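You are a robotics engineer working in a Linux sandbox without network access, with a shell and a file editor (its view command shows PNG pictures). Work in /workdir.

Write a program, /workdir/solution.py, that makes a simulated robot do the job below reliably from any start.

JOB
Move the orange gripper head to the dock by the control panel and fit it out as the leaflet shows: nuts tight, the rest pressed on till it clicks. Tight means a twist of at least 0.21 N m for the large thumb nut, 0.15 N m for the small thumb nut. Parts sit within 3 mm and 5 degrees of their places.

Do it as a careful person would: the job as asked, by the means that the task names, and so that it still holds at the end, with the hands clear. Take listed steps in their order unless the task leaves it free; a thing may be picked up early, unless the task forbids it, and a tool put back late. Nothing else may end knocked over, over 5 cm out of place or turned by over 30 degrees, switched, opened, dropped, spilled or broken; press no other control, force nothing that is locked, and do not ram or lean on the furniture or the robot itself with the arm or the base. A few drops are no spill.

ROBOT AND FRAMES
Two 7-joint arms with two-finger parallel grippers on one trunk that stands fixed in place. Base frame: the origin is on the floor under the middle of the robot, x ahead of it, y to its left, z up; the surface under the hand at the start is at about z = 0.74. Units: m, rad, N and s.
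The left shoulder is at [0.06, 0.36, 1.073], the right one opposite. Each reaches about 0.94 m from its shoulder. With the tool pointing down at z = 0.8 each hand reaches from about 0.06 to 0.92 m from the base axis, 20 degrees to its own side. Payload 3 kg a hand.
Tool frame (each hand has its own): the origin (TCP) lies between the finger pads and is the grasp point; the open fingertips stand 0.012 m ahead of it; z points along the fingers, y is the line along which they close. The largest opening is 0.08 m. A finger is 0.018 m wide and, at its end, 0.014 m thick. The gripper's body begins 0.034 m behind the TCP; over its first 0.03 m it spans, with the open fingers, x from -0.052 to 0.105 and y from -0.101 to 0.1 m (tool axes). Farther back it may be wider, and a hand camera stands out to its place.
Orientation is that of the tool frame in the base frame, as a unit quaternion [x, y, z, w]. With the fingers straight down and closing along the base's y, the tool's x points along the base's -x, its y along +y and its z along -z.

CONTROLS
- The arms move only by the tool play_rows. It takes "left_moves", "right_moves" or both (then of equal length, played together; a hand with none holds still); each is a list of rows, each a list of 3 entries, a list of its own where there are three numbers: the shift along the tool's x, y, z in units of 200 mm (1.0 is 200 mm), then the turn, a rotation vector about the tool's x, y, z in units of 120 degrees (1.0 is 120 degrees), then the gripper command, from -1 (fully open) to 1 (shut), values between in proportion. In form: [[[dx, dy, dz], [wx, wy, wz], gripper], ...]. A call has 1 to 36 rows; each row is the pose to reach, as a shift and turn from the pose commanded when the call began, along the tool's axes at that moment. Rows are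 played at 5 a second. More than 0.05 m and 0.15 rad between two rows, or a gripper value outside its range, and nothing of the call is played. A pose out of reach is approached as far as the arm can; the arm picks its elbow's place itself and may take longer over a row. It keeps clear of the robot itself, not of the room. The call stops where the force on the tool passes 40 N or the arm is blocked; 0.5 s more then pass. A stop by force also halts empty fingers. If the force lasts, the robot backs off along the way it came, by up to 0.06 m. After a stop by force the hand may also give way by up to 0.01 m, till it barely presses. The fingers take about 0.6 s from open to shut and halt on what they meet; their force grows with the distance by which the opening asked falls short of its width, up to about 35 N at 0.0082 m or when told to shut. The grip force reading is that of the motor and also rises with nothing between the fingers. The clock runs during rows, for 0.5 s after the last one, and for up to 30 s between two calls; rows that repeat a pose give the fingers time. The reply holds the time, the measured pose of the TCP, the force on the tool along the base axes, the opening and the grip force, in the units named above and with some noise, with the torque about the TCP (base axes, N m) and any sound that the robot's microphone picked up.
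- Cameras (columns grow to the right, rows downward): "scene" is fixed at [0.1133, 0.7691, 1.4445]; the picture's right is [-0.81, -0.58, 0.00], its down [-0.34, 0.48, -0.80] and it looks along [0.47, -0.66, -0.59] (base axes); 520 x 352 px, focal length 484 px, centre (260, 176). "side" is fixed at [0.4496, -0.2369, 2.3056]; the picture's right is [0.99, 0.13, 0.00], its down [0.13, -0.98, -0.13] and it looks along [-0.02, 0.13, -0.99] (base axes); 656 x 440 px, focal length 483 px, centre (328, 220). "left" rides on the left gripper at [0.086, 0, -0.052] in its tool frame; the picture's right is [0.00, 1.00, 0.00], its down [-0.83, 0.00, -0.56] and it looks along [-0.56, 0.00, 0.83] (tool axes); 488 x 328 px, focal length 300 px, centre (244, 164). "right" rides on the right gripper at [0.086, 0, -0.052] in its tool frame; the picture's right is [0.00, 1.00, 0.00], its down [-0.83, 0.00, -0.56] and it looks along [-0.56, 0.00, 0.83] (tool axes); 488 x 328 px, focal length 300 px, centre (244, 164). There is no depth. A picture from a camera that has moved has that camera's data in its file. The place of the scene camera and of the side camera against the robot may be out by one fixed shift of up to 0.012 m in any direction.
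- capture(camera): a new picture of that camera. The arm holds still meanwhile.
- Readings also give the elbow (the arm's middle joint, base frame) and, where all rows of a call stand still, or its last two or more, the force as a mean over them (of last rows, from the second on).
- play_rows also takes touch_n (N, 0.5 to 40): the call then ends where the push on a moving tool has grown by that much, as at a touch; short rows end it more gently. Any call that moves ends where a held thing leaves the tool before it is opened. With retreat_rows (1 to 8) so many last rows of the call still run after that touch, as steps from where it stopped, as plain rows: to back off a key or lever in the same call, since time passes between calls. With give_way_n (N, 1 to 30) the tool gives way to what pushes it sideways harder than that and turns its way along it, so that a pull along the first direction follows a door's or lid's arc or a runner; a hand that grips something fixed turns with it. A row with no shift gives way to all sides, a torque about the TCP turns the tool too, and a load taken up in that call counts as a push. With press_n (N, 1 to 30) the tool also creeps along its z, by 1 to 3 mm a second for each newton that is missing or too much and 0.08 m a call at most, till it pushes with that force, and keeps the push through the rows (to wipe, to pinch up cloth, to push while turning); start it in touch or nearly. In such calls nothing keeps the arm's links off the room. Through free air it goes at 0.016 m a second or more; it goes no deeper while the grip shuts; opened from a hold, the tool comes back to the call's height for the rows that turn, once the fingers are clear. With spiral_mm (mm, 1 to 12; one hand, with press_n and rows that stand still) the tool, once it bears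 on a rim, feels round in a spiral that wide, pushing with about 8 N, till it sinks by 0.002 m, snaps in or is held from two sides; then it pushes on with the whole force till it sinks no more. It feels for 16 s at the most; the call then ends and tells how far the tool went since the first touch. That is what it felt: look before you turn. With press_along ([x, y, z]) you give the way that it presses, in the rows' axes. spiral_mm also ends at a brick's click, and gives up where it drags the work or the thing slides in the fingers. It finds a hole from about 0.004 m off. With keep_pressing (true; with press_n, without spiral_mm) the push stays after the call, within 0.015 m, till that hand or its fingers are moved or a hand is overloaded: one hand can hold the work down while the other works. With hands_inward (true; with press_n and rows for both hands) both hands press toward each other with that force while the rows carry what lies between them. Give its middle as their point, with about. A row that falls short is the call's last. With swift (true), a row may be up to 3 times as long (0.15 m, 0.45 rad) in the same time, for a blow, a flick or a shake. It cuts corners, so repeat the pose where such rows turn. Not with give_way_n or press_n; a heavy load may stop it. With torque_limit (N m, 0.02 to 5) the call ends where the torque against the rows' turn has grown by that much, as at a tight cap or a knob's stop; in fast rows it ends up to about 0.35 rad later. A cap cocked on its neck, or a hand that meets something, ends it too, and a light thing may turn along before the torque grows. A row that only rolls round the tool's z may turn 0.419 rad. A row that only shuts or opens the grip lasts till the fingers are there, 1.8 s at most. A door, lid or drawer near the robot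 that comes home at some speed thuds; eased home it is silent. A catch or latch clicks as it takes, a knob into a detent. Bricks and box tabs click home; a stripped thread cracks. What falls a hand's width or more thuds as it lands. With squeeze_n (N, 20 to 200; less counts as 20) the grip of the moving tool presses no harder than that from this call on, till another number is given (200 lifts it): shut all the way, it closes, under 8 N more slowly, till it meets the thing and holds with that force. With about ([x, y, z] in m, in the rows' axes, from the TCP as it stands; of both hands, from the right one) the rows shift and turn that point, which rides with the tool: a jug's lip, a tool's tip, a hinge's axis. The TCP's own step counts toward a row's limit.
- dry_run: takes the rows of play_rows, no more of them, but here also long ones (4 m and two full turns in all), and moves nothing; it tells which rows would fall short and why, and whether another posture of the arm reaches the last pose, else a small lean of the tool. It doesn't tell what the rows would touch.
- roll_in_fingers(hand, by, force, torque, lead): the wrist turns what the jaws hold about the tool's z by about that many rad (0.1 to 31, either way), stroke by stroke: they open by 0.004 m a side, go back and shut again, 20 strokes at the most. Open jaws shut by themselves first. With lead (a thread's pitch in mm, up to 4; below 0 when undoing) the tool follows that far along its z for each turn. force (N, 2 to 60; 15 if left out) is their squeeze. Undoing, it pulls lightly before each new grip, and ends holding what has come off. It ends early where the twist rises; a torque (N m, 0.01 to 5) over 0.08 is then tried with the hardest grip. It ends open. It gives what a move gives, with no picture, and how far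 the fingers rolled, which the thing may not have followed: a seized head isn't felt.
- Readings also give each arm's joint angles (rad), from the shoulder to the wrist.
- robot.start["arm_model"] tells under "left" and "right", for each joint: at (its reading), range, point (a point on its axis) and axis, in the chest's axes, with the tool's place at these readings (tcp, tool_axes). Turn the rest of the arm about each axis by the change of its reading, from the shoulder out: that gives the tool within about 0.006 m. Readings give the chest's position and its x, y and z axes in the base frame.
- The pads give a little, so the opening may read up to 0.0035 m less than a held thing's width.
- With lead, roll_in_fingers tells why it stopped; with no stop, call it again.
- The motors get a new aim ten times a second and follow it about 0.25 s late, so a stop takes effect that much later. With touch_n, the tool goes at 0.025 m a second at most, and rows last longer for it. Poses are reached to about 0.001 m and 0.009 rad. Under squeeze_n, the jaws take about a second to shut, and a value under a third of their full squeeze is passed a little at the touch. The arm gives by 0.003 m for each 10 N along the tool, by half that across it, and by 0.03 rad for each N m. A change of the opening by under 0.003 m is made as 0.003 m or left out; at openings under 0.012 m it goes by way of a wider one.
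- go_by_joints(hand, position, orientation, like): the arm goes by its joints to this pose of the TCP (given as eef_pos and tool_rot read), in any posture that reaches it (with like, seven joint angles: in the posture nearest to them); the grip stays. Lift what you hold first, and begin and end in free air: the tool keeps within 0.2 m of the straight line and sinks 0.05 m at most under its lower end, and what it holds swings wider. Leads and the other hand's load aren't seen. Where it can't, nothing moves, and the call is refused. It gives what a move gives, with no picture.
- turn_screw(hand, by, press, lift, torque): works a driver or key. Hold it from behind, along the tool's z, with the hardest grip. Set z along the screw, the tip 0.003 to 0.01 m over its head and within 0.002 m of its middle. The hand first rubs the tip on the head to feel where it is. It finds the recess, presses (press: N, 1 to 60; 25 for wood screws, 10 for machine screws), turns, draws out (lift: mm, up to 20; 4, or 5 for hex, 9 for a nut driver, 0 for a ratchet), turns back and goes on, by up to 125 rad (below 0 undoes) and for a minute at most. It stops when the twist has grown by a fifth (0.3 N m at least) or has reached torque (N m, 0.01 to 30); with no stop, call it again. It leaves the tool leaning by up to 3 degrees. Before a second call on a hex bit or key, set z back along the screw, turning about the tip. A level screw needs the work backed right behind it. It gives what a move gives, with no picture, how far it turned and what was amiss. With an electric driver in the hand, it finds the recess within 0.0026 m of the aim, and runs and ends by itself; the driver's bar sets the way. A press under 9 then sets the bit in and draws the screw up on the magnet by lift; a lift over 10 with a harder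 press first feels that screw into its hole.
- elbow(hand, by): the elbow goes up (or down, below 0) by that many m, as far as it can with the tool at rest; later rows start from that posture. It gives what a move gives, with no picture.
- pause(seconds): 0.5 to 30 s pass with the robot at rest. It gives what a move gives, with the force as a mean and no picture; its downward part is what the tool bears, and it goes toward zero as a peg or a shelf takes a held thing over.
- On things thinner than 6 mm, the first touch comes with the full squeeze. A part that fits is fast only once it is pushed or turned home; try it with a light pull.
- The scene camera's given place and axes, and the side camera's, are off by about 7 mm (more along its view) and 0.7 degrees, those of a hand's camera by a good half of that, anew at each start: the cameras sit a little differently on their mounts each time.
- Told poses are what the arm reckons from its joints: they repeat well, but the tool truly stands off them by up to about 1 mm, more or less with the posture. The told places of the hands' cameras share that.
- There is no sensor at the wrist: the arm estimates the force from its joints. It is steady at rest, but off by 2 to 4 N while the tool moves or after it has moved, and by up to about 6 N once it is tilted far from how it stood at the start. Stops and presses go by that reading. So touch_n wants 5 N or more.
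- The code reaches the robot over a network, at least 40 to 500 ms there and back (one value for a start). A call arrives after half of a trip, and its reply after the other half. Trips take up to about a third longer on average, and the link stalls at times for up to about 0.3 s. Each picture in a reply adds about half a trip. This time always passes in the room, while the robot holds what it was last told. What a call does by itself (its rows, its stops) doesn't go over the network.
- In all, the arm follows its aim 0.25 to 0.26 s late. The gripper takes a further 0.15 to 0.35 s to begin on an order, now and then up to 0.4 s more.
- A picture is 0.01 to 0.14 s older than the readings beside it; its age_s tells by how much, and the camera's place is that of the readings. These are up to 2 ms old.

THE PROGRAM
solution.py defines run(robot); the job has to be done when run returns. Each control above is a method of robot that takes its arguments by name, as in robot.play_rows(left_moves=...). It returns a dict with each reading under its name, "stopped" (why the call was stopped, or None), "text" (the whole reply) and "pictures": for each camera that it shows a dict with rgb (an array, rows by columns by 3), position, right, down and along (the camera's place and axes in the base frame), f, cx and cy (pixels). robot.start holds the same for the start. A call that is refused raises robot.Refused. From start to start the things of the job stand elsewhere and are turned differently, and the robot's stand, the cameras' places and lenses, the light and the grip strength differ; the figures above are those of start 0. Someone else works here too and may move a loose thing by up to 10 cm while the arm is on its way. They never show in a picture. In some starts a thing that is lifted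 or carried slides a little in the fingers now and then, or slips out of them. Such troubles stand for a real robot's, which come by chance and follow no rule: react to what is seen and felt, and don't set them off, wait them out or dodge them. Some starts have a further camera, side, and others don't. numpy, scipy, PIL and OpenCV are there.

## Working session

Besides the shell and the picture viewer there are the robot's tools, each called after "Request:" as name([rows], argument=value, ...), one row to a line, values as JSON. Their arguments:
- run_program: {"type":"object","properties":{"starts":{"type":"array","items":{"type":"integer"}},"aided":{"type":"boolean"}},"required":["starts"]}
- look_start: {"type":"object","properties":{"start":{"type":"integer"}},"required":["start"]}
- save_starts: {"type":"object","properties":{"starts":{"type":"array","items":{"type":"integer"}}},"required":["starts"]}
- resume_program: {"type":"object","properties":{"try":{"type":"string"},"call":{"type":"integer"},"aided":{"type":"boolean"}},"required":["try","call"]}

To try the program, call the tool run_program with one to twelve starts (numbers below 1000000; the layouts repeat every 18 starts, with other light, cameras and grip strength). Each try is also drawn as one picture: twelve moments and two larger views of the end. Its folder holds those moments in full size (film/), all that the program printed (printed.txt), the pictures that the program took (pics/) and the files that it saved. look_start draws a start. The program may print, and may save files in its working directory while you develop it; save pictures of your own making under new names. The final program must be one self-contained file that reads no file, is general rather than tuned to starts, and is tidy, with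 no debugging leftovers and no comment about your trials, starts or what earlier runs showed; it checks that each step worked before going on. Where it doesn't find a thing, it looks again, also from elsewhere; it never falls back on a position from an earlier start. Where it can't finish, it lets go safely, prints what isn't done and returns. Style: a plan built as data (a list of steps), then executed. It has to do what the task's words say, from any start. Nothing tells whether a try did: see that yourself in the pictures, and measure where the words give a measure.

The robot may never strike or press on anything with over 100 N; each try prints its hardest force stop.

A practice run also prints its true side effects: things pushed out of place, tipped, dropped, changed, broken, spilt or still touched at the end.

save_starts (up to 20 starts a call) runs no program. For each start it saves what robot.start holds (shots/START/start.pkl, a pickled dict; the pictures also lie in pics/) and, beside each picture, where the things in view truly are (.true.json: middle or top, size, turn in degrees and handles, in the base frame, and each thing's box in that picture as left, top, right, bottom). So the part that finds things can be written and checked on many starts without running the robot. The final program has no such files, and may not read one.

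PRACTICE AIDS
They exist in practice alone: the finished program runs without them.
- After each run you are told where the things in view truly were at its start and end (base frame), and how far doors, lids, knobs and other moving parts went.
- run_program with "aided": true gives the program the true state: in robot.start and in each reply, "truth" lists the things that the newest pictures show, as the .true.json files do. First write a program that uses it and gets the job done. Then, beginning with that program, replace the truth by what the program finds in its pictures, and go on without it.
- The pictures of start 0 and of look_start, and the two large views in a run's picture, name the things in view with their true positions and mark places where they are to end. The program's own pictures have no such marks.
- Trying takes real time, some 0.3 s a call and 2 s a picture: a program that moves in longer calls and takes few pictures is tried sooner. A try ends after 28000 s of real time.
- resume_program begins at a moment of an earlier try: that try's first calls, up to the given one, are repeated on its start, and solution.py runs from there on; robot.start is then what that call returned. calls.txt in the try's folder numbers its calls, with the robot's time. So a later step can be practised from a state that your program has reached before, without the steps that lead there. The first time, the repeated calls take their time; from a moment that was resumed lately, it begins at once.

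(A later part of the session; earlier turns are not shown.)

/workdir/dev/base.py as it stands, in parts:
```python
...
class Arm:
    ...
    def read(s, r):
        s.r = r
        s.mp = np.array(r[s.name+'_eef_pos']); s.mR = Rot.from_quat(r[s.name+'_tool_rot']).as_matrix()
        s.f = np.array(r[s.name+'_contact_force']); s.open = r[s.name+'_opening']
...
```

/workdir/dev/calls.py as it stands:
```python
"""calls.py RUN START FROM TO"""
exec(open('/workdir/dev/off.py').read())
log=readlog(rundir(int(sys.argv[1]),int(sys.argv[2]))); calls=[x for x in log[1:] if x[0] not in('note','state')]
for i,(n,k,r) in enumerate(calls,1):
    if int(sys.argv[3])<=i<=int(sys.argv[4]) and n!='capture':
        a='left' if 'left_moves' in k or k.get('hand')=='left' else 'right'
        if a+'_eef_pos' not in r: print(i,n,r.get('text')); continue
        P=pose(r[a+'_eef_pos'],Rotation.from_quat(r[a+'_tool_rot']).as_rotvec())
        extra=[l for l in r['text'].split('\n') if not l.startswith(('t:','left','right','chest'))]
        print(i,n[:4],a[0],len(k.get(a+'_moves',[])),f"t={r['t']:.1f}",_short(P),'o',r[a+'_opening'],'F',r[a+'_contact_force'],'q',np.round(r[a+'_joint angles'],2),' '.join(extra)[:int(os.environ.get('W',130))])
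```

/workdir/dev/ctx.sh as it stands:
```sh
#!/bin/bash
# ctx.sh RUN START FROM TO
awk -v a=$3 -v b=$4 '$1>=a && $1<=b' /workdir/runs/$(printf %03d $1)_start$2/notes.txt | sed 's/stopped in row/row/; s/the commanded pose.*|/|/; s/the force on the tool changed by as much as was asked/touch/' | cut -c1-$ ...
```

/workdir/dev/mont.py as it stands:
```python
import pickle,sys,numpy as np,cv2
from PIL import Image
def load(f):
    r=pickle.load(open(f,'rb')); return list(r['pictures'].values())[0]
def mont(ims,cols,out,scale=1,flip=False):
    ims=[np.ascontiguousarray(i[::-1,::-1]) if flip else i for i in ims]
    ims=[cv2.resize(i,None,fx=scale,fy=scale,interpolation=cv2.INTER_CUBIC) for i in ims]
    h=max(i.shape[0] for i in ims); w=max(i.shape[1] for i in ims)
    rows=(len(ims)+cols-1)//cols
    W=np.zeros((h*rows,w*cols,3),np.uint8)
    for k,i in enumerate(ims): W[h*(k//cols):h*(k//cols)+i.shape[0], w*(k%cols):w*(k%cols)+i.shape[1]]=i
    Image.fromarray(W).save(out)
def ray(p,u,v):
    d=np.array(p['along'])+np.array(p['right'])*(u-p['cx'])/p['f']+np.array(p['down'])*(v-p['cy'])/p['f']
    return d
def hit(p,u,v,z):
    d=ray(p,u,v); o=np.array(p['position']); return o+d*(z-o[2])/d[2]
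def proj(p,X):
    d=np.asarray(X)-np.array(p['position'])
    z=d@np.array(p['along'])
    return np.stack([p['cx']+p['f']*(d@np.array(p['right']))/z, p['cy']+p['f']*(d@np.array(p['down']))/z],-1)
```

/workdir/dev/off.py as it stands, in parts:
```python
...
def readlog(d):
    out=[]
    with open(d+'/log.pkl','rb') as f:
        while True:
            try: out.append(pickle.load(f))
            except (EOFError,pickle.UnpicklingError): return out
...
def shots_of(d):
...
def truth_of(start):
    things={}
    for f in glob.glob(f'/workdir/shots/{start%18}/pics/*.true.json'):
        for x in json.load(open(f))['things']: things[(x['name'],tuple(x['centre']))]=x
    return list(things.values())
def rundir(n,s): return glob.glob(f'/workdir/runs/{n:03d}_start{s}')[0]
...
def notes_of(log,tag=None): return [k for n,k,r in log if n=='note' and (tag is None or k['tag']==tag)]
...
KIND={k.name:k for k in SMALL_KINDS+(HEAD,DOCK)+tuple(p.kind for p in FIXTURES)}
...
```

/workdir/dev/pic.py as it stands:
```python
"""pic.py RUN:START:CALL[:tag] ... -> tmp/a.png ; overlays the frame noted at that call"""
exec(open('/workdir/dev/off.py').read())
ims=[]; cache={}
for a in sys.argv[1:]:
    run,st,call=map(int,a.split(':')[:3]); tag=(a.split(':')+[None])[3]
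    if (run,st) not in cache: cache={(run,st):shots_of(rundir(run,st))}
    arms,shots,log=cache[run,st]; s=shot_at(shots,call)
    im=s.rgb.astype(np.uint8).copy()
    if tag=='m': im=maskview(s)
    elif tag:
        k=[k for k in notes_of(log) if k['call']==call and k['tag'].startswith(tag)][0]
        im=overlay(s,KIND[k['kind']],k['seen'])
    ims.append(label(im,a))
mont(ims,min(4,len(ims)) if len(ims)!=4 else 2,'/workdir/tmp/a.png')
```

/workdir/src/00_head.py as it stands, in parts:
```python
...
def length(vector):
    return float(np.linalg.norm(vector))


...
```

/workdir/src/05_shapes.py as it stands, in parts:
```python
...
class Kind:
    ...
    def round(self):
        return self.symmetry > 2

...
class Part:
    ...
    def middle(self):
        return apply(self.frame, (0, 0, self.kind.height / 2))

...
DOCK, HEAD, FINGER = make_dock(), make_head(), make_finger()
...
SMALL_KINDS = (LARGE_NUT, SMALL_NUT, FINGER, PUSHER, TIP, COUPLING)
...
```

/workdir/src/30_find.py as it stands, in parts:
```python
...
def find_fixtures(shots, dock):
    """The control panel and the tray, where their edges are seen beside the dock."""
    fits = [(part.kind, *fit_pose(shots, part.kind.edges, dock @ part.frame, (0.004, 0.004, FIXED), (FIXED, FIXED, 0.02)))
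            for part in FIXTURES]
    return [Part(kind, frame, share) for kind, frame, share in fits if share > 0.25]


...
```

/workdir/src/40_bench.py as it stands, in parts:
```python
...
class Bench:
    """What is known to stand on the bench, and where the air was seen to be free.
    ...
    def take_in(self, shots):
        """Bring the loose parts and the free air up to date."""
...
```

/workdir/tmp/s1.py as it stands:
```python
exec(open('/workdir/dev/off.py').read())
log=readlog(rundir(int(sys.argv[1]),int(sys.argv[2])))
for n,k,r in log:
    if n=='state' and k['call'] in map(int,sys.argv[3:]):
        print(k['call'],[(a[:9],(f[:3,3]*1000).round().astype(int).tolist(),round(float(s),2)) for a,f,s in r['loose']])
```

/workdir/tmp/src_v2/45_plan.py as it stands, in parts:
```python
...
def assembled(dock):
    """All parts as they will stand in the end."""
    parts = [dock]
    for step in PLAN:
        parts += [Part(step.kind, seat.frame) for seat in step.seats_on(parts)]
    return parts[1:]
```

```bash
cd /workdir; W=200 dev/ctx.sh 17 76 76 215 | grep -v identify | cut -c1-190
```

```text
78 t=136 lowered: kind=orange gripper head tool=[580.6 40.4 809.1 y-89.7 t0.6] at=[580.6 40.2 809.2 y-89.9 t0.7] seat=[580.4 40.3 759.7 y90.2 t0.0]
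81 t=139 seated: kind=orange gripper head was=[580.4 40.3 759.7 y90.2 t0.0] seen=[580.4 40.6 759.9 y90.0 t0.2] share=0.925
84 t=146 hover: kind=small thumb nut was=[414.4 -159.3 740.0 y-0.0 t0.0] seen=()
84 t=146 tracked: kind=small thumb nut seen=[414.3 -159.9 740.0 y-0.0 t0.0] share=0.326
84 t=146 trouble: what=the small thumb nut is not where it was
87 t=153 hover: kind=small thumb nut was=[430.0 -70.0 740.0 y-0.0 t0.0] seen=(([430.2 -69.8 740.0 y-0.0 t0.0] 0.923))
90 t=159 close: kind=small thumb nut was=[430.2 -69.8 740.0 y-0.0 t0.0] seen=[430.2 -69.5 740.0 y-0.0 t0.0] share=0.783
95 t=164 gripped: kind=small thumb nut held=[0.5 -0.0 19.0 y-89.8 t0.3] opening=0.020
98 t=172 dropped: kind=small thumb nut tool=[430.2 -69.9 830.0 y-2.7 t46.9]
107 t=190 examined: kind=small thumb nut near=[0.4219, -0.0694, 0.755] seen=None up=None score=None
121 t=214 examined: kind=small thumb nut near=[0.5199, -0.1438, 0.755] seen=[510.8 -143.1 749.0 y-9.4 t89.6] up=-0.006 score=0.771
121 t=214 FOUND: kind=small thumb nut middle=[0.5196, -0.1446, 0.749] tilt=90.351 truth=(((0.520 -0.144 0.750) 90 -100.000) ((0.505 -0.160 0.749) 0 -91.000))
121 t=214 relay: kind=small thumb nut arm=right cost=0.798 at=[510.8 -143.1 749.0 y-9.4 t89.6] to=[424.3 183.1 751.6 y50.6 t89.6]
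123 t=222 hover: kind=small thumb nut was=[510.8 -143.1 749.0 y-9.4 t89.6] seen=()
123 t=222 tracked: kind=small thumb nut seen=[509.7 -143.7 749.0 y-9.0 t89.6] share=0.565
126 t=227 close: kind=small thumb nut was=[509.7 -143.7 749.0 y-9.0 t89.6] seen=[511.7 -142.1 749.0 y-10.7 t89.6] share=0.341
127 t=229 trouble: what=the small thumb nut is not between the fingers
135 t=242 examined: kind=small thumb nut near=[0.5186, -0.1451, 0.755] seen=[510.9 -142.9 748.9 y-10.5 t88.6] up=0.025 score=0.780
135 t=242 FOUND: kind=small thumb nut middle=[0.5197, -0.1446, 0.7491] tilt=88.573 truth=(((0.520 -0.144 0.750) 90 -100.000) ((0.505 -0.160 0.749) 0 -91.000))
135 t=242 relay: kind=small thumb nut arm=right cost=0.795 at=[510.9 -142.9 748.9 y-10.5 t88.6] to=[424.2 183.2 751.4 y49.5 t88.6]
137 t=250 hover: kind=small thumb nut was=[510.9 -142.9 748.9 y-10.5 t88.6] seen=()
137 t=250 tracked: kind=small thumb nut seen=[510.5 -143.1 748.9 y-10.8 t88.6] share=0.565
140 t=256 close: kind=small thumb nut was=[510.5 -143.1 748.9 y-10.8 t88.6] seen=[511.5 -142.1 748.9 y-11.9 t88.6] share=0.388
141 t=258 trouble: what=the small thumb nut is not between the fingers
149 t=271 examined: kind=small thumb nut near=[0.5193, -0.1447, 0.755] seen=[510.6 -143.4 749.1 y-9.2 t89.0] up=0.018 score=0.748
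149 t=271 FOUND: kind=small thumb nut middle=[0.5195, -0.1449, 0.7492] tilt=88.985 truth=(((0.520 -0.144 0.750) 90 -100.000) ((0.505 -0.160 0.749) 0 -91.000))
149 t=271 relay: kind=small thumb nut arm=right cost=0.792 at=[510.6 -143.4 749.1 y-9.2 t89.0] to=[424.3 183.0 751.4 y50.8 t89.0]
151 t=279 hover: kind=small thumb nut was=[510.6 -143.4 749.1 y-9.2 t89.0] seen=()
151 t=279 tracked: kind=small thumb nut seen=[510.5 -143.5 749.1 y-10.1 t89.0] share=0.656
154 t=285 close: kind=small thumb nut was=[510.5 -143.5 749.1 y-10.1 t89.0] seen=[511.3 -142.3 749.1 y-12.2 t89.0] share=0.341
155 t=287 trouble: what=the small thumb nut is not between the fingers
155 t=287 trouble: what=GAVE UP the small thumb nut is not between the fingers
157 t=289 hover: kind=black finger tip was=[422.7 -360.8 740.0 y0.0 t0.0] seen=(([421.5 -362.1 740.0 y0.0 t0.0] 0.869))
160 t=295 close: kind=black finger tip was=[421.5 -362.1 740.0 y0.0 t0.0] seen=[421.7 -361.4 740.0 y-0.0 t0.0] share=1.000
162 t=297 gripped: kind=black finger tip held=[0.1 0.0 27.1 y45.0 t0.2] opening=0.015
165 t=303 dropped: kind=black finger tip tool=[421.4 -360.7 831.5 y10.2 t36.0]
173 t=317 examined: kind=black finger tip near=[0.4153, -0.3623, 0.755] seen=[512.4 -338.5 747.0 y-170.4 t90.0] up=0.000 score=0.919
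182 t=336 examined: kind=black finger tip near=[0.4956, -0.3414, 0.747] seen=[511.6 -339.2 747.0 y-170.6 t89.6] up=0.008 score=0.922
182 t=336 FOUND: kind=black finger tip middle=[0.4948, -0.342, 0.7471] tilt=89.553 truth=(((0.495 -0.342 0.748) 90 -81.000))
182 t=336 relay: kind=black finger tip arm=right cost=15.925 at=[511.6 -339.2 747.0 y-170.6 t89.6] to=[417.0 179.1 748.9 y-140.0 t88.3]
184 t=343 hover: kind=black finger tip was=[511.6 -339.2 747.0 y-170.6 t89.6] seen=()
184 t=343 tracked: kind=black finger tip seen=[511.2 -339.2 747.0 y-170.4 t89.6] share=1.000
187 t=349 close: kind=black finger tip was=[511.2 -339.2 747.0 y-170.4 t89.6] seen=[512.6 -338.8 747.0 y-170.6 t89.6] share=0.972
189 t=351 gripped: kind=black finger tip held=[-16.8 -0.0 8.8 y-180.0 t88.5] opening=0.014
192 t=360 in hand: kind=black finger tip change=[-0.0003, -0.0002, 0.0005] share=1.000 held=[-16.8 -0.0 8.8 y-180.0 t88.5] seen=[415.9 178.5 794.2 y40.2 t88.6]
194 t=364 put: kind=black finger tip tool=[430.2 190.2 757.2 y-140.0 t0.2] at=[430.2 190.7 756.9 y-140.3 t0.3] joints=[0.183, 1.192, 0.969, 1.63, -1.159, 0.993, -2.264]
207 t=391 examined: kind=black finger tip near=[0.4301, 0.1905, 0.755] seen=[420.2 177.6 747.5 y41.5 t90.0] up=-0.000 score=0.928
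207 t=391 FOUND: kind=black finger tip middle=[0.433, 0.1889, 0.7475] tilt=90.001 truth=(((0.433 0.188 0.748) 90 131.000))
207 t=391 relay: kind=black finger tip arm=left cost=9.974 at=[420.2 177.6 747.5 y41.5 t90.0] to=[411.9 -51.6 742.0 y-40.0 t8.6]
210 t=401 hover: kind=black finger tip was=[420.2 177.6 747.5 y41.5 t90.0] seen=()
210 t=401 tracked: kind=black finger tip seen=[420.0 177.7 747.5 y41.5 t90.0] share=1.000
213 t=406 close: kind=black finger tip was=[420.0 177.7 747.5 y41.5 t90.0] seen=[418.6 176.8 747.5 y41.0 t90.0] share=0.839
```

```bash
cd /workdir; W=200 dev/ctx.sh 17 78 46 262 | grep -v identify | cut -c1-190
```

```text
48 t=62 relay: kind=gripper finger arm=right cost=0.099 to=[450.0 -90.0 740.0 y-0.0 t0.0]
50 t=73 hover: kind=gripper finger was=[544.6 -77.3 740.0 y8.5 t0.0] seen=(([544.0 -78.2 740.0 y8.3 t0.0] 0.824))
53 t=78 close: kind=gripper finger was=[544.0 -78.2 740.0 y8.3 t0.0] seen=[544.0 -78.2 740.0 y8.3 t0.0] share=0.000
54 t=80 trouble: what=the gripper finger is not between the fingers
62 t=93 examined: kind=gripper finger near=[0.544, -0.0782, 0.755] seen=None up=None score=None
76 t=121 examined: kind=gripper finger near=[0.5423, -0.176, 0.755] seen=[550.8 -174.2 740.0 y23.5 t0.0] up=1.000 score=0.824
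76 t=121 move: kind=orange gripper head arm=left cost=0.893 at=[612.7 305.3 748.5 y96.3 t6.0] to=[529.8 90.6 760.0 y90.0 t0.0]
80 t=149 hover: kind=orange gripper head was=[612.7 305.3 748.5 y96.3 t6.0] seen=(([612.5 304.4 748.5 y95.9 t6.0] 0.961))
83 t=155 close: kind=orange gripper head was=[612.5 304.4 748.5 y95.9 t6.0] seen=[612.3 304.6 748.6 y95.9 t5.9] share=0.884
86 t=159 gripped: kind=orange gripper head held=[-0.2 -0.0 49.1 y180.0 t0.1] opening=0.056
    87 play_rows: row 8 (left hand): the held thing left the tool; | thud
87 t=161 trouble: what=the hand was stopped on its way
94 t=173 move: kind=orange gripper head arm=left cost=0.016 at=[662.8 314.4 739.4 y101.0 t0.1] to=[529.8 90.6 760.0 y90.0 t0.0]
96 t=176 hover: kind=orange gripper head was=[662.8 314.4 739.4 y101.0 t0.1] seen=(([662.2 314.6 740.5 y100.9 t0.1] 0.988))
99 t=182 close: kind=orange gripper head was=[662.2 314.6 740.5 y100.9 t0.1] seen=[662.2 314.6 740.2 y100.9 t0.2] share=0.876
104 t=188 gripped: kind=orange gripper head held=[0.1 -0.0 49.1 y180.0 t0.3] opening=0.056
106 t=193 in hand: kind=orange gripper head change=[0.0, 0.0001, 0.0004] share=0.867 held=[0.1 -0.0 49.1 y180.0 t0.3] seen=[530.2 90.3 790.7 y89.7 t0.3]
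111 t=199 lowered: kind=orange gripper head tool=[529.8 90.2 808.6 y-90.1 t0.3] at=[529.9 89.9 809.0 y-90.0 t0.3] seat=[529.8 90.6 760.0 y90.0 t0.0]
114 t=202 seated: kind=orange gripper head was=[529.8 90.6 760.0 y90.0 t0.0] seen=[530.1 90.1 760.0 y90.0 t0.1] share=0.928
116 t=205 hover: kind=small thumb nut was=[351.8 -123.4 740.0 y-0.0 t0.0] seen=(([352.2 -122.8 740.0 y0.0 t0.0] 0.903))
119 t=210 close: kind=small thumb nut was=[352.2 -122.8 740.0 y0.0 t0.0] seen=[351.3 -123.2 740.0 y0.0 t0.0] share=0.822
121 t=213 gripped: kind=small thumb nut held=[-0.1 -0.0 19.0 y-104.8 t0.3] opening=0.020
    123 play_rows: None | thud
124 t=220 dropped: kind=small thumb nut tool=[351.4 -123.4 830.0 y-26.5 t56.4]
124 t=220 FOUND: kind=small thumb nut middle=[0.4738, 0.3234, 0.76] tilt=0.000 truth=()
127 t=228 hover: kind=black finger tip was=[532.7 -287.6 740.0 y0.0 t0.0] seen=(([532.4 -287.9 740.0 y-0.0 t0.0] 0.857))
130 t=234 close: kind=black finger tip was=[532.4 -287.9 740.0 y-0.0 t0.0] seen=[533.3 -286.7 740.0 y-0.0 t0.0] share=1.000
133 t=237 gripped: kind=black finger tip held=[-0.2 -0.0 27.6 y60.0 t0.0] opening=0.015
136 t=246 dropped: kind=black finger tip tool=[533.1 -286.9 830.3 y-69.0 t35.7]
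144 t=259 examined: kind=black finger tip near=[0.5317, -0.2809, 0.755] seen=[582.7 -370.9 747.5 y130.5 t90.0] up=-0.000 score=0.817
153 t=278 examined: kind=black finger tip near=[0.5716, -0.358, 0.7475] seen=[581.9 -370.4 748.0 y130.4 t90.0] up=0.001 score=0.945
153 t=278 FOUND: kind=black finger tip middle=[0.5709, -0.3574, 0.748] tilt=89.961 truth=(((0.570 -0.358 0.748) 90 -140.000))
153 t=278 relay: kind=black finger tip arm=left cost=10.673 at=[581.9 -370.4 748.0 y130.4 t90.0] to=[667.6 -329.1 742.0 y160.0 t8.6]
156 t=291 hover: kind=black finger tip was=[581.9 -370.4 748.0 y130.4 t90.0] seen=()
156 t=291 tracked: kind=black finger tip seen=[580.8 -370.7 748.0 y129.9 t90.0] share=1.000
160 t=300 trouble: what=the black finger tip could not be got at
170 t=317 examined: kind=black finger tip near=[0.5699, -0.3577, 0.755] seen=None up=None score=None
203 t=364 examined: kind=black finger tip near=[0.3004, 0.3752, 0.755] seen=None up=None score=None
238 t=415 examined: kind=black finger tip near=[0.5808, -0.5141, 0.755] seen=None up=None score=None
256 t=449 examined: kind=black finger tip near=[0.2928, 0.0834, 0.755] seen=None up=None score=None
256 t=449 trouble: what=no black finger tip was found
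256 t=449 FOUND: kind=black finger tip middle=[0.6047, -0.1801, 0.757] tilt=0.000 truth=(((0.501 -0.156 0.757) 0 -17.000) ((0.603 -0.181 0.757) 0 105.000))
259 t=458 hover: kind=gripper finger was=[550.8 -174.2 740.0 y23.5 t0.0] seen=()
259 t=458 tracked: kind=gripper finger seen=[549.9 -174.8 740.0 y23.4 t0.0] share=0.894
262 t=464 close: kind=gripper finger was=[549.9 -174.8 740.0 y23.4 t0.0] seen=[550.7 -175.2 740.0 y23.3 t0.0] share=0.950
```

```bash
cd /workdir; W=200 python3 dev/calls.py 17 78 154 162 | cut -c1-330; python3 tmp/s1.py 17 76 121;  python3 tmp/s1.py 17 78 94 153; python3 dev/pic.py 17:76:123:track 17:76:126:close 17:78:156 17:78:163
```

```text
154 play r 20 t=285.4 [359.9 -499.5 1049.6 y-0.6 t0.3] o 0.0801 F [2.9, -0.5, -1.3] q [-2.6   1.04  2.28  2.7  -0.73  1.35  0.21] 
155 play l 26 t=291.0 [539.8 -287.1 842.6 y-47.3 t0.4] o 0.0321 F [-1.3, 1.3, -1.6] q [ 1.01  1.39 -0.33  0.41  0.33  1.37  0.05] 
157 play l 5 t=292.5 [539.9 -287.2 843.0 y-47.3 t0.3] o 0.0321 F [-1.3, 1.3, -1.6] q [ 1.01  1.39 -0.33  0.41  0.33  1.37  0.05] 
158 play l 4 t=294.1 [543.0 -327.0 838.9 y-49.9 t27.1] o 0.0321 F [1.1, 2.4, 1.1] q [ 1.19  1.09 -0.33  1.17  0.44  0.46 -0.12] 
159 play l 19 t=298.2 [565.2 -351.4 768.4 y-50.2 t26.6] o 0.0321 F [-0.9, 1.9, -0.3] q [ 1.05  1.55 -0.32  0.46  0.34  0.68  0.03] 
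160 play l 4 t=299.9 [543.4 -325.8 838.1 y-50.3 t26.9] o 0.0321 F [1.8, 0.9, -0.7] q [ 1.17  1.09 -0.3   1.18  0.4   0.46 -0.11] 
161 play l 26 t=301.5 [543.0 -323.9 838.2 y-50.0 t9.1] o 0.0321 F [1.6, 3.0, -0.9] q [ 1.03  1.42 -0.31  0.4   0.31  1.18  0.04] 
162 play r 11 t=303.2 [448.6 -430.6 968.3 y-35.7 t0.3] o 0.0801 F [0.2, -1.0, 0.4] q [-2.26  0.6   2.05  2.65 -0.68  0.93  0.95] 
121 [('yellow pa', [702, 79, 740], 0.98), ('gripper f', [599, -423, 740], 0.89), ('gripper f', [589, -270, 740], 0.84), ('black fin', [419, 42, 740], 0.81), ('black fin', [423, -361, 740], 0.75), ('black fin', [665, -274, 740], 0.75), ('black fin', [691, -375, 740], 0.74), ('large thu', [387, -220, 740], 0.92), ('blue air ', [682, -111, 740], 0.92), ('small thu', [506, -159, 740], 0.95), ('blue air ', [466, -224, 740], 0.88), ('large thu', [412, -157, 740], 0.94)]
121 [('yellow pa', [702, 79, 740], 0.98), ('gripper f', [599, -423, 740], 0.89), ('gripper f', [589, -270, 740], 0.84), ('black fin', [419, 42, 740], 0.81), ('black fin', [423, -361, 740], 0.75), ('black fin', [665, -274, 740], 0.75), ('black fin', [691, -375, 740], 0.74), ('large thu', [387, -220, 740], 0.92), ('blue air ', [682, -111, 740], 0.92), ('small thu', [506, -159, 740], 0.95), ('blue air ', [466, -224, 740], 0.88), ('large thu', [412, -157, 740], 0.94), ('small thu', [511, -143, 749], 0.77)]
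94 [('gripper f', [475, -393, 740], 0.95), ('large thu', [375, -69, 740], 0.93), ('blue air ', [601, -433, 740], 0.93), ('blue air ', [406, -227, 740], 0.92), ('small thu', [352, -123, 740], 0.9), ('black fin', [533, -288, 740], 0.75), ('black fin', [388, -313, 740], 0.74), ('black fin', [501, -157, 740], 0.89), ('black fin', [605, -182, 740], 0.89), ('gripper f', [551, -174, 740], 0.82), ('small thu', [364, 20, 740], 0.86), ('small thu', [382, 84, 740], 0.75), ('orange gr', [663, 314, 739], 0.85), ('yellow pa', [474, 323, 740], 1.0)]
153 [('gripper f', [475, -393, 740], 0.95), ('large thu', [375, -69, 740], 0.93), ('blue air ', [601, -433, 740], 0.93), ('blue air ', [406, -227, 740], 0.92), ('black fin', [388, -313, 740], 0.74), ('gripper f', [551, -174, 740], 0.82), ('small thu', [364, 20, 740], 0.86), ('small thu', [382, 84, 740], 0.75), ('yellow pa', [474, 323, 740], 1.0), ('black fin', [501, -155, 740], 0.86), ('black fin', [605, -180, 740], 0.8)]
153 [('gripper f', [475, -393, 740], 0.95), ('large thu', [375, -69, 740], 0.93), ('blue air ', [601, -433, 740], 0.93), ('blue air ', [406, -227, 740], 0.92), ('black fin', [388, -313, 740], 0.74), ('gripper f', [551, -174, 740], 0.82), ('small thu', [364, 20, 740], 0.86), ('small thu', [382, 84, 740], 0.75), ('yellow pa', [474, 323, 740], 1.0), ('black fin', [501, -155, 740], 0.86), ('black fin', [605, -180, 740], 0.8), ('black fin', [582, -370, 748], 0.94)]
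```

View /workdir/tmp/a.png

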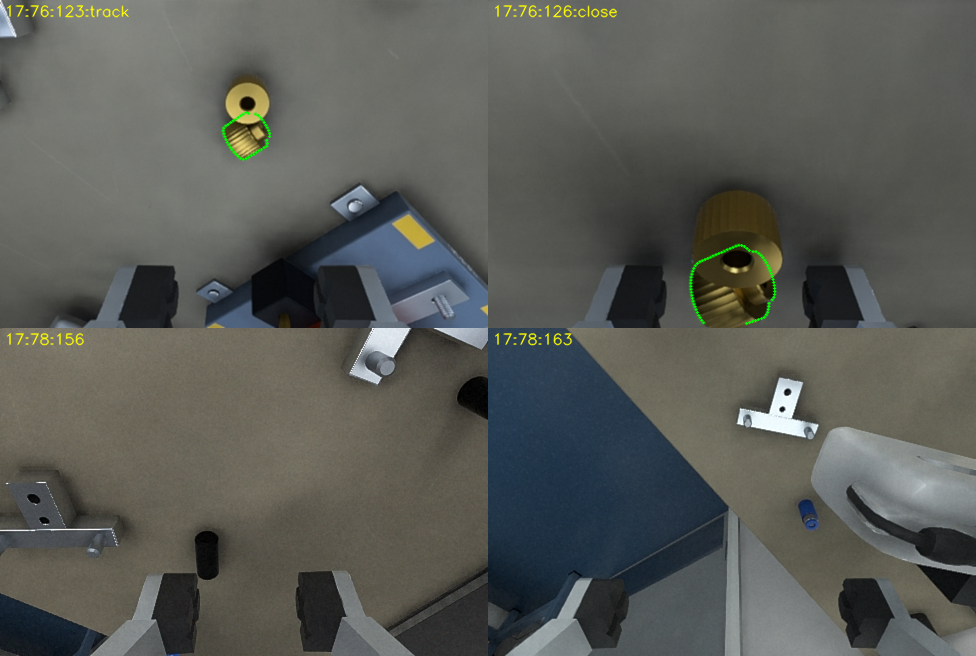

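```bash
cd /workdir; cat > tmp/s2.py <<'E'
exec(open('/workdir/dev/off.py').read())
log=readlog(rundir(int(sys.argv[1]),int(sys.argv[2]))); calls=[x for x in log[1:] if x[0] not in('note','state')]
for c in sys.argv[3:]:
    n,k,r=calls[int(c)-1]; print(r['text']); print([x for x in r if not x.startswith(('left','right'))])
E
python3 tmp/s2.py 17 78 155 161; python3 dev/calls.py 17 78 162 176 | cut -c1-140
```

```text
t: 291.0
left_eef_pos: [0.5398, -0.2871, 0.8426]
left_tool_rot: [0.401, 0.916, 0.003, -0.002]
left_contact_force: [-1.3, 1.3, -1.6]
left_torque: [-0.1, -0.15, 0.04]
left_opening: 0.0321
left_grasp_force: 0.0
left_joint angles: [1.012, 1.389, -0.33, 0.414, 0.328, 1.367, 0.054]
left_elbow: [0.255, 0.099, 1.0531]
left hand out of reach, approached as far as the arm can: row 22 (row 22: the arm is stretched; short by 0.038 m and 0.035 rad)
right_eef_pos: [0.3601, -0.4994, 1.0496]
right_tool_rot: [0.003, 1.0, 0.002, -0.002]
right_contact_force: [0.9, -0.6, 1.0]
right_torque: [0.07, 0.06, -0.13]
right_opening: 0.0801
right_grasp_force: 0.1
right_joint angles: [-2.599, 1.037, 2.278, 2.693, -0.73, 1.354, 0.202]
right_elbow: [-0.117, -0.54, 1.2802]
left joints allow a turn about the tool's z of: [3.665, -2.094]
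chest position: [-0.0001, 0.0001, 1.0729]
chest axes: [[1.0, 0.0, 0.0], [0.0, 1.0, 0.0], [0.0, 0.0, 1.0]]
['stopped', 'text', 't', 'chest position', 'chest axes', 'truth', 'pictures']
t: 301.5
left_eef_pos: [0.543, -0.3239, 0.8382]
left_tool_rot: [0.421, 0.903, -0.033, 0.072]
left_contact_force: [1.6, 3.0, -0.9]
left_torque: [-0.37, 0.18, -0.03]
left_opening: 0.0321
left_grasp_force: 0.0
left_joint angles: [1.031, 1.424, -0.312, 0.4, 0.309, 1.178, 0.038]
left_elbow: [0.2479, 0.0947, 1.041]
left hand out of reach, approached as far as the arm can: row 4 (row 4: the arm is stretched; short by 0.002 m and 0.157 rad)
right_eef_pos: [0.3601, -0.4995, 1.0496]
right_tool_rot: [0.003, 1.0, 0.002, -0.002]
right_contact_force: [1.1, -1.0, 0.7]
right_torque: [0.05, 0.12, -0.06]
right_opening: 0.0801
right_grasp_force: 0.1
right_joint angles: [-2.599, 1.037, 2.278, 2.693, -0.73, 1.354, 0.202]
right_elbow: [-0.117, -0.54, 1.2802]
left joints allow a turn about the tool's z of: [3.84, -2.094]
chest position: [0.0, 0.0002, 1.0729]
chest axes: [[1.0, 0.0001, 0.0], [-0.0001, 1.0, 0.0], [0.0, 0.0, 1.0]]
['stopped', 'text', 't', 'chest position', 'chest axes', 'truth', 'pictures']
162 play r 11 t=303.2 [448.6 -430.6 968.3 y-35.7 t0.3] o 0.0801 F [0.2, -1.0, 0.4] q [-2.26  0.6   2.05  2.65 -0.68  0.93  0.95] 
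164 play l 22 t=309.4 [360.0 499.8 1048.9 y-0.0 t0.3] o 0.0321 F [2.2, 0.1, -2.3] q [ 0.46 -0.97 -0.81  2.71 -0.67  1.29  0.14] 
165 play r 5 t=311.3 [550.0 -357.3 860.6 y2.2 t0.4] o 0.0801 F [0.1, -1.8, 0.3] q [-1.17  0.51  1.12  2.39 -0.78  0.66  0.51] 
167 play r 12 t=314.6 [569.1 -378.7 858.7 y88.5 t0.2] o 0.0801 F [0.0, -0.3, -0.1] q [-1.3   0.78  1.24  2.28 -1.04  0.88 -0.89] 
169 play r 9 t=317.4 [588.8 -365.9 859.7 y154.2 t0.2] o 0.0801 F [0.3, -0.8, -0.7] q [-1.28  0.96  1.3   2.2  -1.17  1.03 -1.96] 
171 play r 14 t=321.4 [506.5 -436.5 1012.1 y51.4 t5.6] o 0.0801 F [1.1, -0.9, -1.0] q [-1.97  0.58  1.91  2.38 -0.69  1.15 -0.53] 
173 play r 10 t=324.3 [569.1 -357.4 1032.0 y0.5 t25.7] o 0.0801 F [0.8, -1.5, -1.3] q [-1.03  0.43  1.17  1.86 -0.31  1.57  0.26] 
175 play r 10 t=327.3 [506.9 -279.9 1012.6 y-51.3 t5.8] o 0.0801 F [2.0, -2.8, 0.0] q [-1.11 -0.5   1.19  2.39  0.61  1.11  0.6 ] 
```

```bash
cd /workdir; cat > tmp/t40.py <<'E'
exec(open('/workdir/dev/off.py').read())
dirs=[d for p in sys.argv[1:] for d in sorted(glob.glob(f'/workdir/runs/{p}'))]
for d in dirs:
    st=int(d.split('start')[-1])
    try: arms,shots,log=shots_of(d)
    except Exception as e: continue
    cal=notes_of(log,'calibrated')
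    if len(cal)<2: continue
    b=Bench()
    for k in cal[:2]:
        arm=arms[k['arm']]; mine=[s for s in shots if s.arm is arm]
        ss=[s for s in mine if s.call<=k['call']][-7:]+[s for s in mine if s.call>k['call']][:4]
        tones=arm.bench_tones; arm.bench_tones=None
        for s in ss[:7]: s.bench_tones
        arm.bench_tones=tones
        b.fixed=b.fixed or [Part(DOCK,k['dock']),*find_fixtures(ss,k['dock'])]
        b.take_in(ss)
    T=[t for t in truth_of(st) if t['name'] in KIND and KIND[t['name']] in SMALL_KINDS+(HEAD,)]
    out=[]
    for p in b.loose:
        t=min(T,key=lambda t:length(np.array(t['centre'][:2])-p.middle[:2])); dd=length(np.array(t['centre'][:2])-p.middle[:2])
        if dd>0.012 or t['name']!=p.kind.name: out.append(f"PHANTOM {p.kind.name[:9]} {p.middle[:2].round(3)} s={p.score:.2f} (near {t['name'][:9]} {dd*1000:.0f})")
    for t in T:
        if not any(p.kind.name==t['name'] and length(np.array(t['centre'][:2])-p.middle[:2])<0.012 for p in b.loose): out.append(f"MISS {t['name'][:9]} {t['centre'][:2]}")
    print(d[-11:],len(b.loose),'; '.join(out),flush=True)
E
time python3 tmp/t40.py '016*' '017*' '018*'
```

```text
016_start55 14 
016_start56 14 
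016_start57 14 
016_start59 14 
016_start60 14 
016_start61 14 
016_start62 15 PHANTOM large thu [0.489 0.206] s=0.86 (near yellow pa 23)
016_start63 14 
016_start64 14 
016_start65 15 PHANTOM large thu [0.456 0.202] s=0.86 (near yellow pa 26)
016_start67 14 
016_start70 14 
017_start72 14 
017_start73 14 
017_start76 14 
017_start78 14 
018_start80 14 
018_start81 14 
018_start82 14 
018_start83 15 PHANTOM large thu [0.455 0.202] s=0.81 (near yellow pa 26)
real	1m27.552s
user	1m26.038s
sys	0m2.482s
```

```bash
cd /workdir; cat > tmp/t41.py <<'E'
exec(open('/workdir/dev/off.py').read())
from collections import Counter
want=Counter(p.kind.name for p in assembled(Part(DOCK,np.eye(4))))
for d in [d for p in sys.argv[1:] for d in sorted(glob.glob(f'/workdir/runs/{p}'))]:
    last=None; out=[]
    for n,k,r in readlog(d):
        if n=='state':
            c=Counter(a for a,f,s in r['loose']+r['fixed'])
            diff={a[:7]:c[a]-want[a] for a in want if c[a]!=want[a]}
            if diff!=last: out.append(f"{k['call']}:{diff}")
            last=diff
    print(d[-11:],' '.join(out)[:400])
E
python3 tmp/t41.py '016*' '018*' '017_start78'; python3 - <<'E'
exec(open('/workdir/dev/off.py').read())
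print([(t['name'][:9],t['centre'][:2]) for t in truth_of(78) if 'nut' in t['name'] or 'push' in t['name']])
E
python3 tmp/s1.py 17 78 48 76
```

```text
016_start55 48:{}
016_start56 48:{}
016_start57 48:{}
016_start59 48:{} 105:{'large t': -1}
016_start60 64:{} 82:{'small t': 1} 112:{}
016_start61 65:{'black f': -1} 223:{}
016_start62 48:{'large t': 1} 69:{}
016_start63 48:{} 268:{'blue ai': -1}
016_start64 62:{} 342:{'blue ai': -1}
016_start65 48:{'large t': 1} 82:{'small t': 1} 109:{} 118:{'large t': -1, 'small t': 1} 137:{} 182:{'small t': 1} 225:{'large t': -1, 'small t': 1} 243:{}
016_start67 48:{}
016_start70 61:{} 384:{'blue ai': -1}
018_start80 48:{} 301:{'gripper': -1} 310:{} 381:{'small t': -1} 390:{}
018_start81 48:{} 175:{'large t': 1} 280:{}
018_start82 48:{}
018_start83 48:{'large t': 1} 76:{} 188:{'large t': 1} 317:{'large t': 2} 502:{} 614:{'black f': -1} 614:{}
017_start78 48:{} 62:{'gripper': -1} 76:{} 94:{'large t': -1, 'small t': 1} 144:{'large t': -1, 'black f': -1} 153:{'large t': -1} 170:{'large t': -1, 'black f': -1} 278:{'large t': -1, 'gripper': -1, 'black f': -1} 413:{'large t': -1, 'black f': -1} 437:{'large t': -1, 'gripper': -1, 'black f': -2} 458:{'large t': -1, 'small t': -1, 'black f': -2} 540:{'large t': -1, 'small t': -1, 'black f': -2, 'blue ai': 
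[('large thu', [0.381, 0.089]), ('large thu', [0.376, -0.069]), ('small thu', [0.367, 0.023]), ('small thu', [0.352, -0.124]), ('yellow pa', [0.475, 0.323])]
48 [('yellow pa', [475, 322, 740], 0.99), ('orange gr', [613, 305, 749], 0.86), ('gripper f', [545, -77, 740], 0.96), ('gripper f', [475, -393, 740], 0.95), ('large thu', [381, 89, 740], 0.94), ('large thu', [375, -69, 740], 0.93), ('blue air ', [601, -433, 740], 0.93), ('blue air ', [406, -227, 740], 0.92), ('small thu', [352, -123, 740], 0.9), ('small thu', [366, 23, 740], 0.9), ('black fin', [501, -156, 740], 0.81), ('black fin', [604, -179, 740], 0.76), ('black fin', [533, -288, 740], 0.75), ('black fin', [388, -313, 740], 0.74)]
76 [('yellow pa', [475, 322, 740], 0.99), ('orange gr', [613, 305, 749], 0.86), ('gripper f', [475, -393, 740], 0.95), ('large thu', [381, 89, 740], 0.94), ('large thu', [375, -69, 740], 0.93), ('blue air ', [601, -433, 740], 0.93), ('blue air ', [406, -227, 740], 0.92), ('small thu', [352, -123, 740], 0.9), ('small thu', [366, 23, 740], 0.9), ('black fin', [533, -288, 740], 0.75), ('black fin', [388, -313, 740], 0.74), ('black fin', [501, -157, 740], 0.89), ('black fin', [605, -182, 740], 0.89)]
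76 [('yellow pa', [475, 322, 740], 0.99), ('orange gr', [613, 305, 749], 0.86), ('gripper f', [475, -393, 740], 0.95), ('large thu', [381, 89, 740], 0.94), ('large thu', [375, -69, 740], 0.93), ('blue air ', [601, -433, 740], 0.93), ('blue air ', [406, -227, 740], 0.92), ('small thu', [352, -123, 740], 0.9), ('small thu', [366, 23, 740], 0.9), ('black fin', [533, -288, 740], 0.75), ('black fin', [388, -313, 740], 0.74), ('black fin', [501, -157, 740], 0.89), ('black fin', [605, -182, 740], 0.89), ('gripper f', [551, -174, 740], 0.82)]
```

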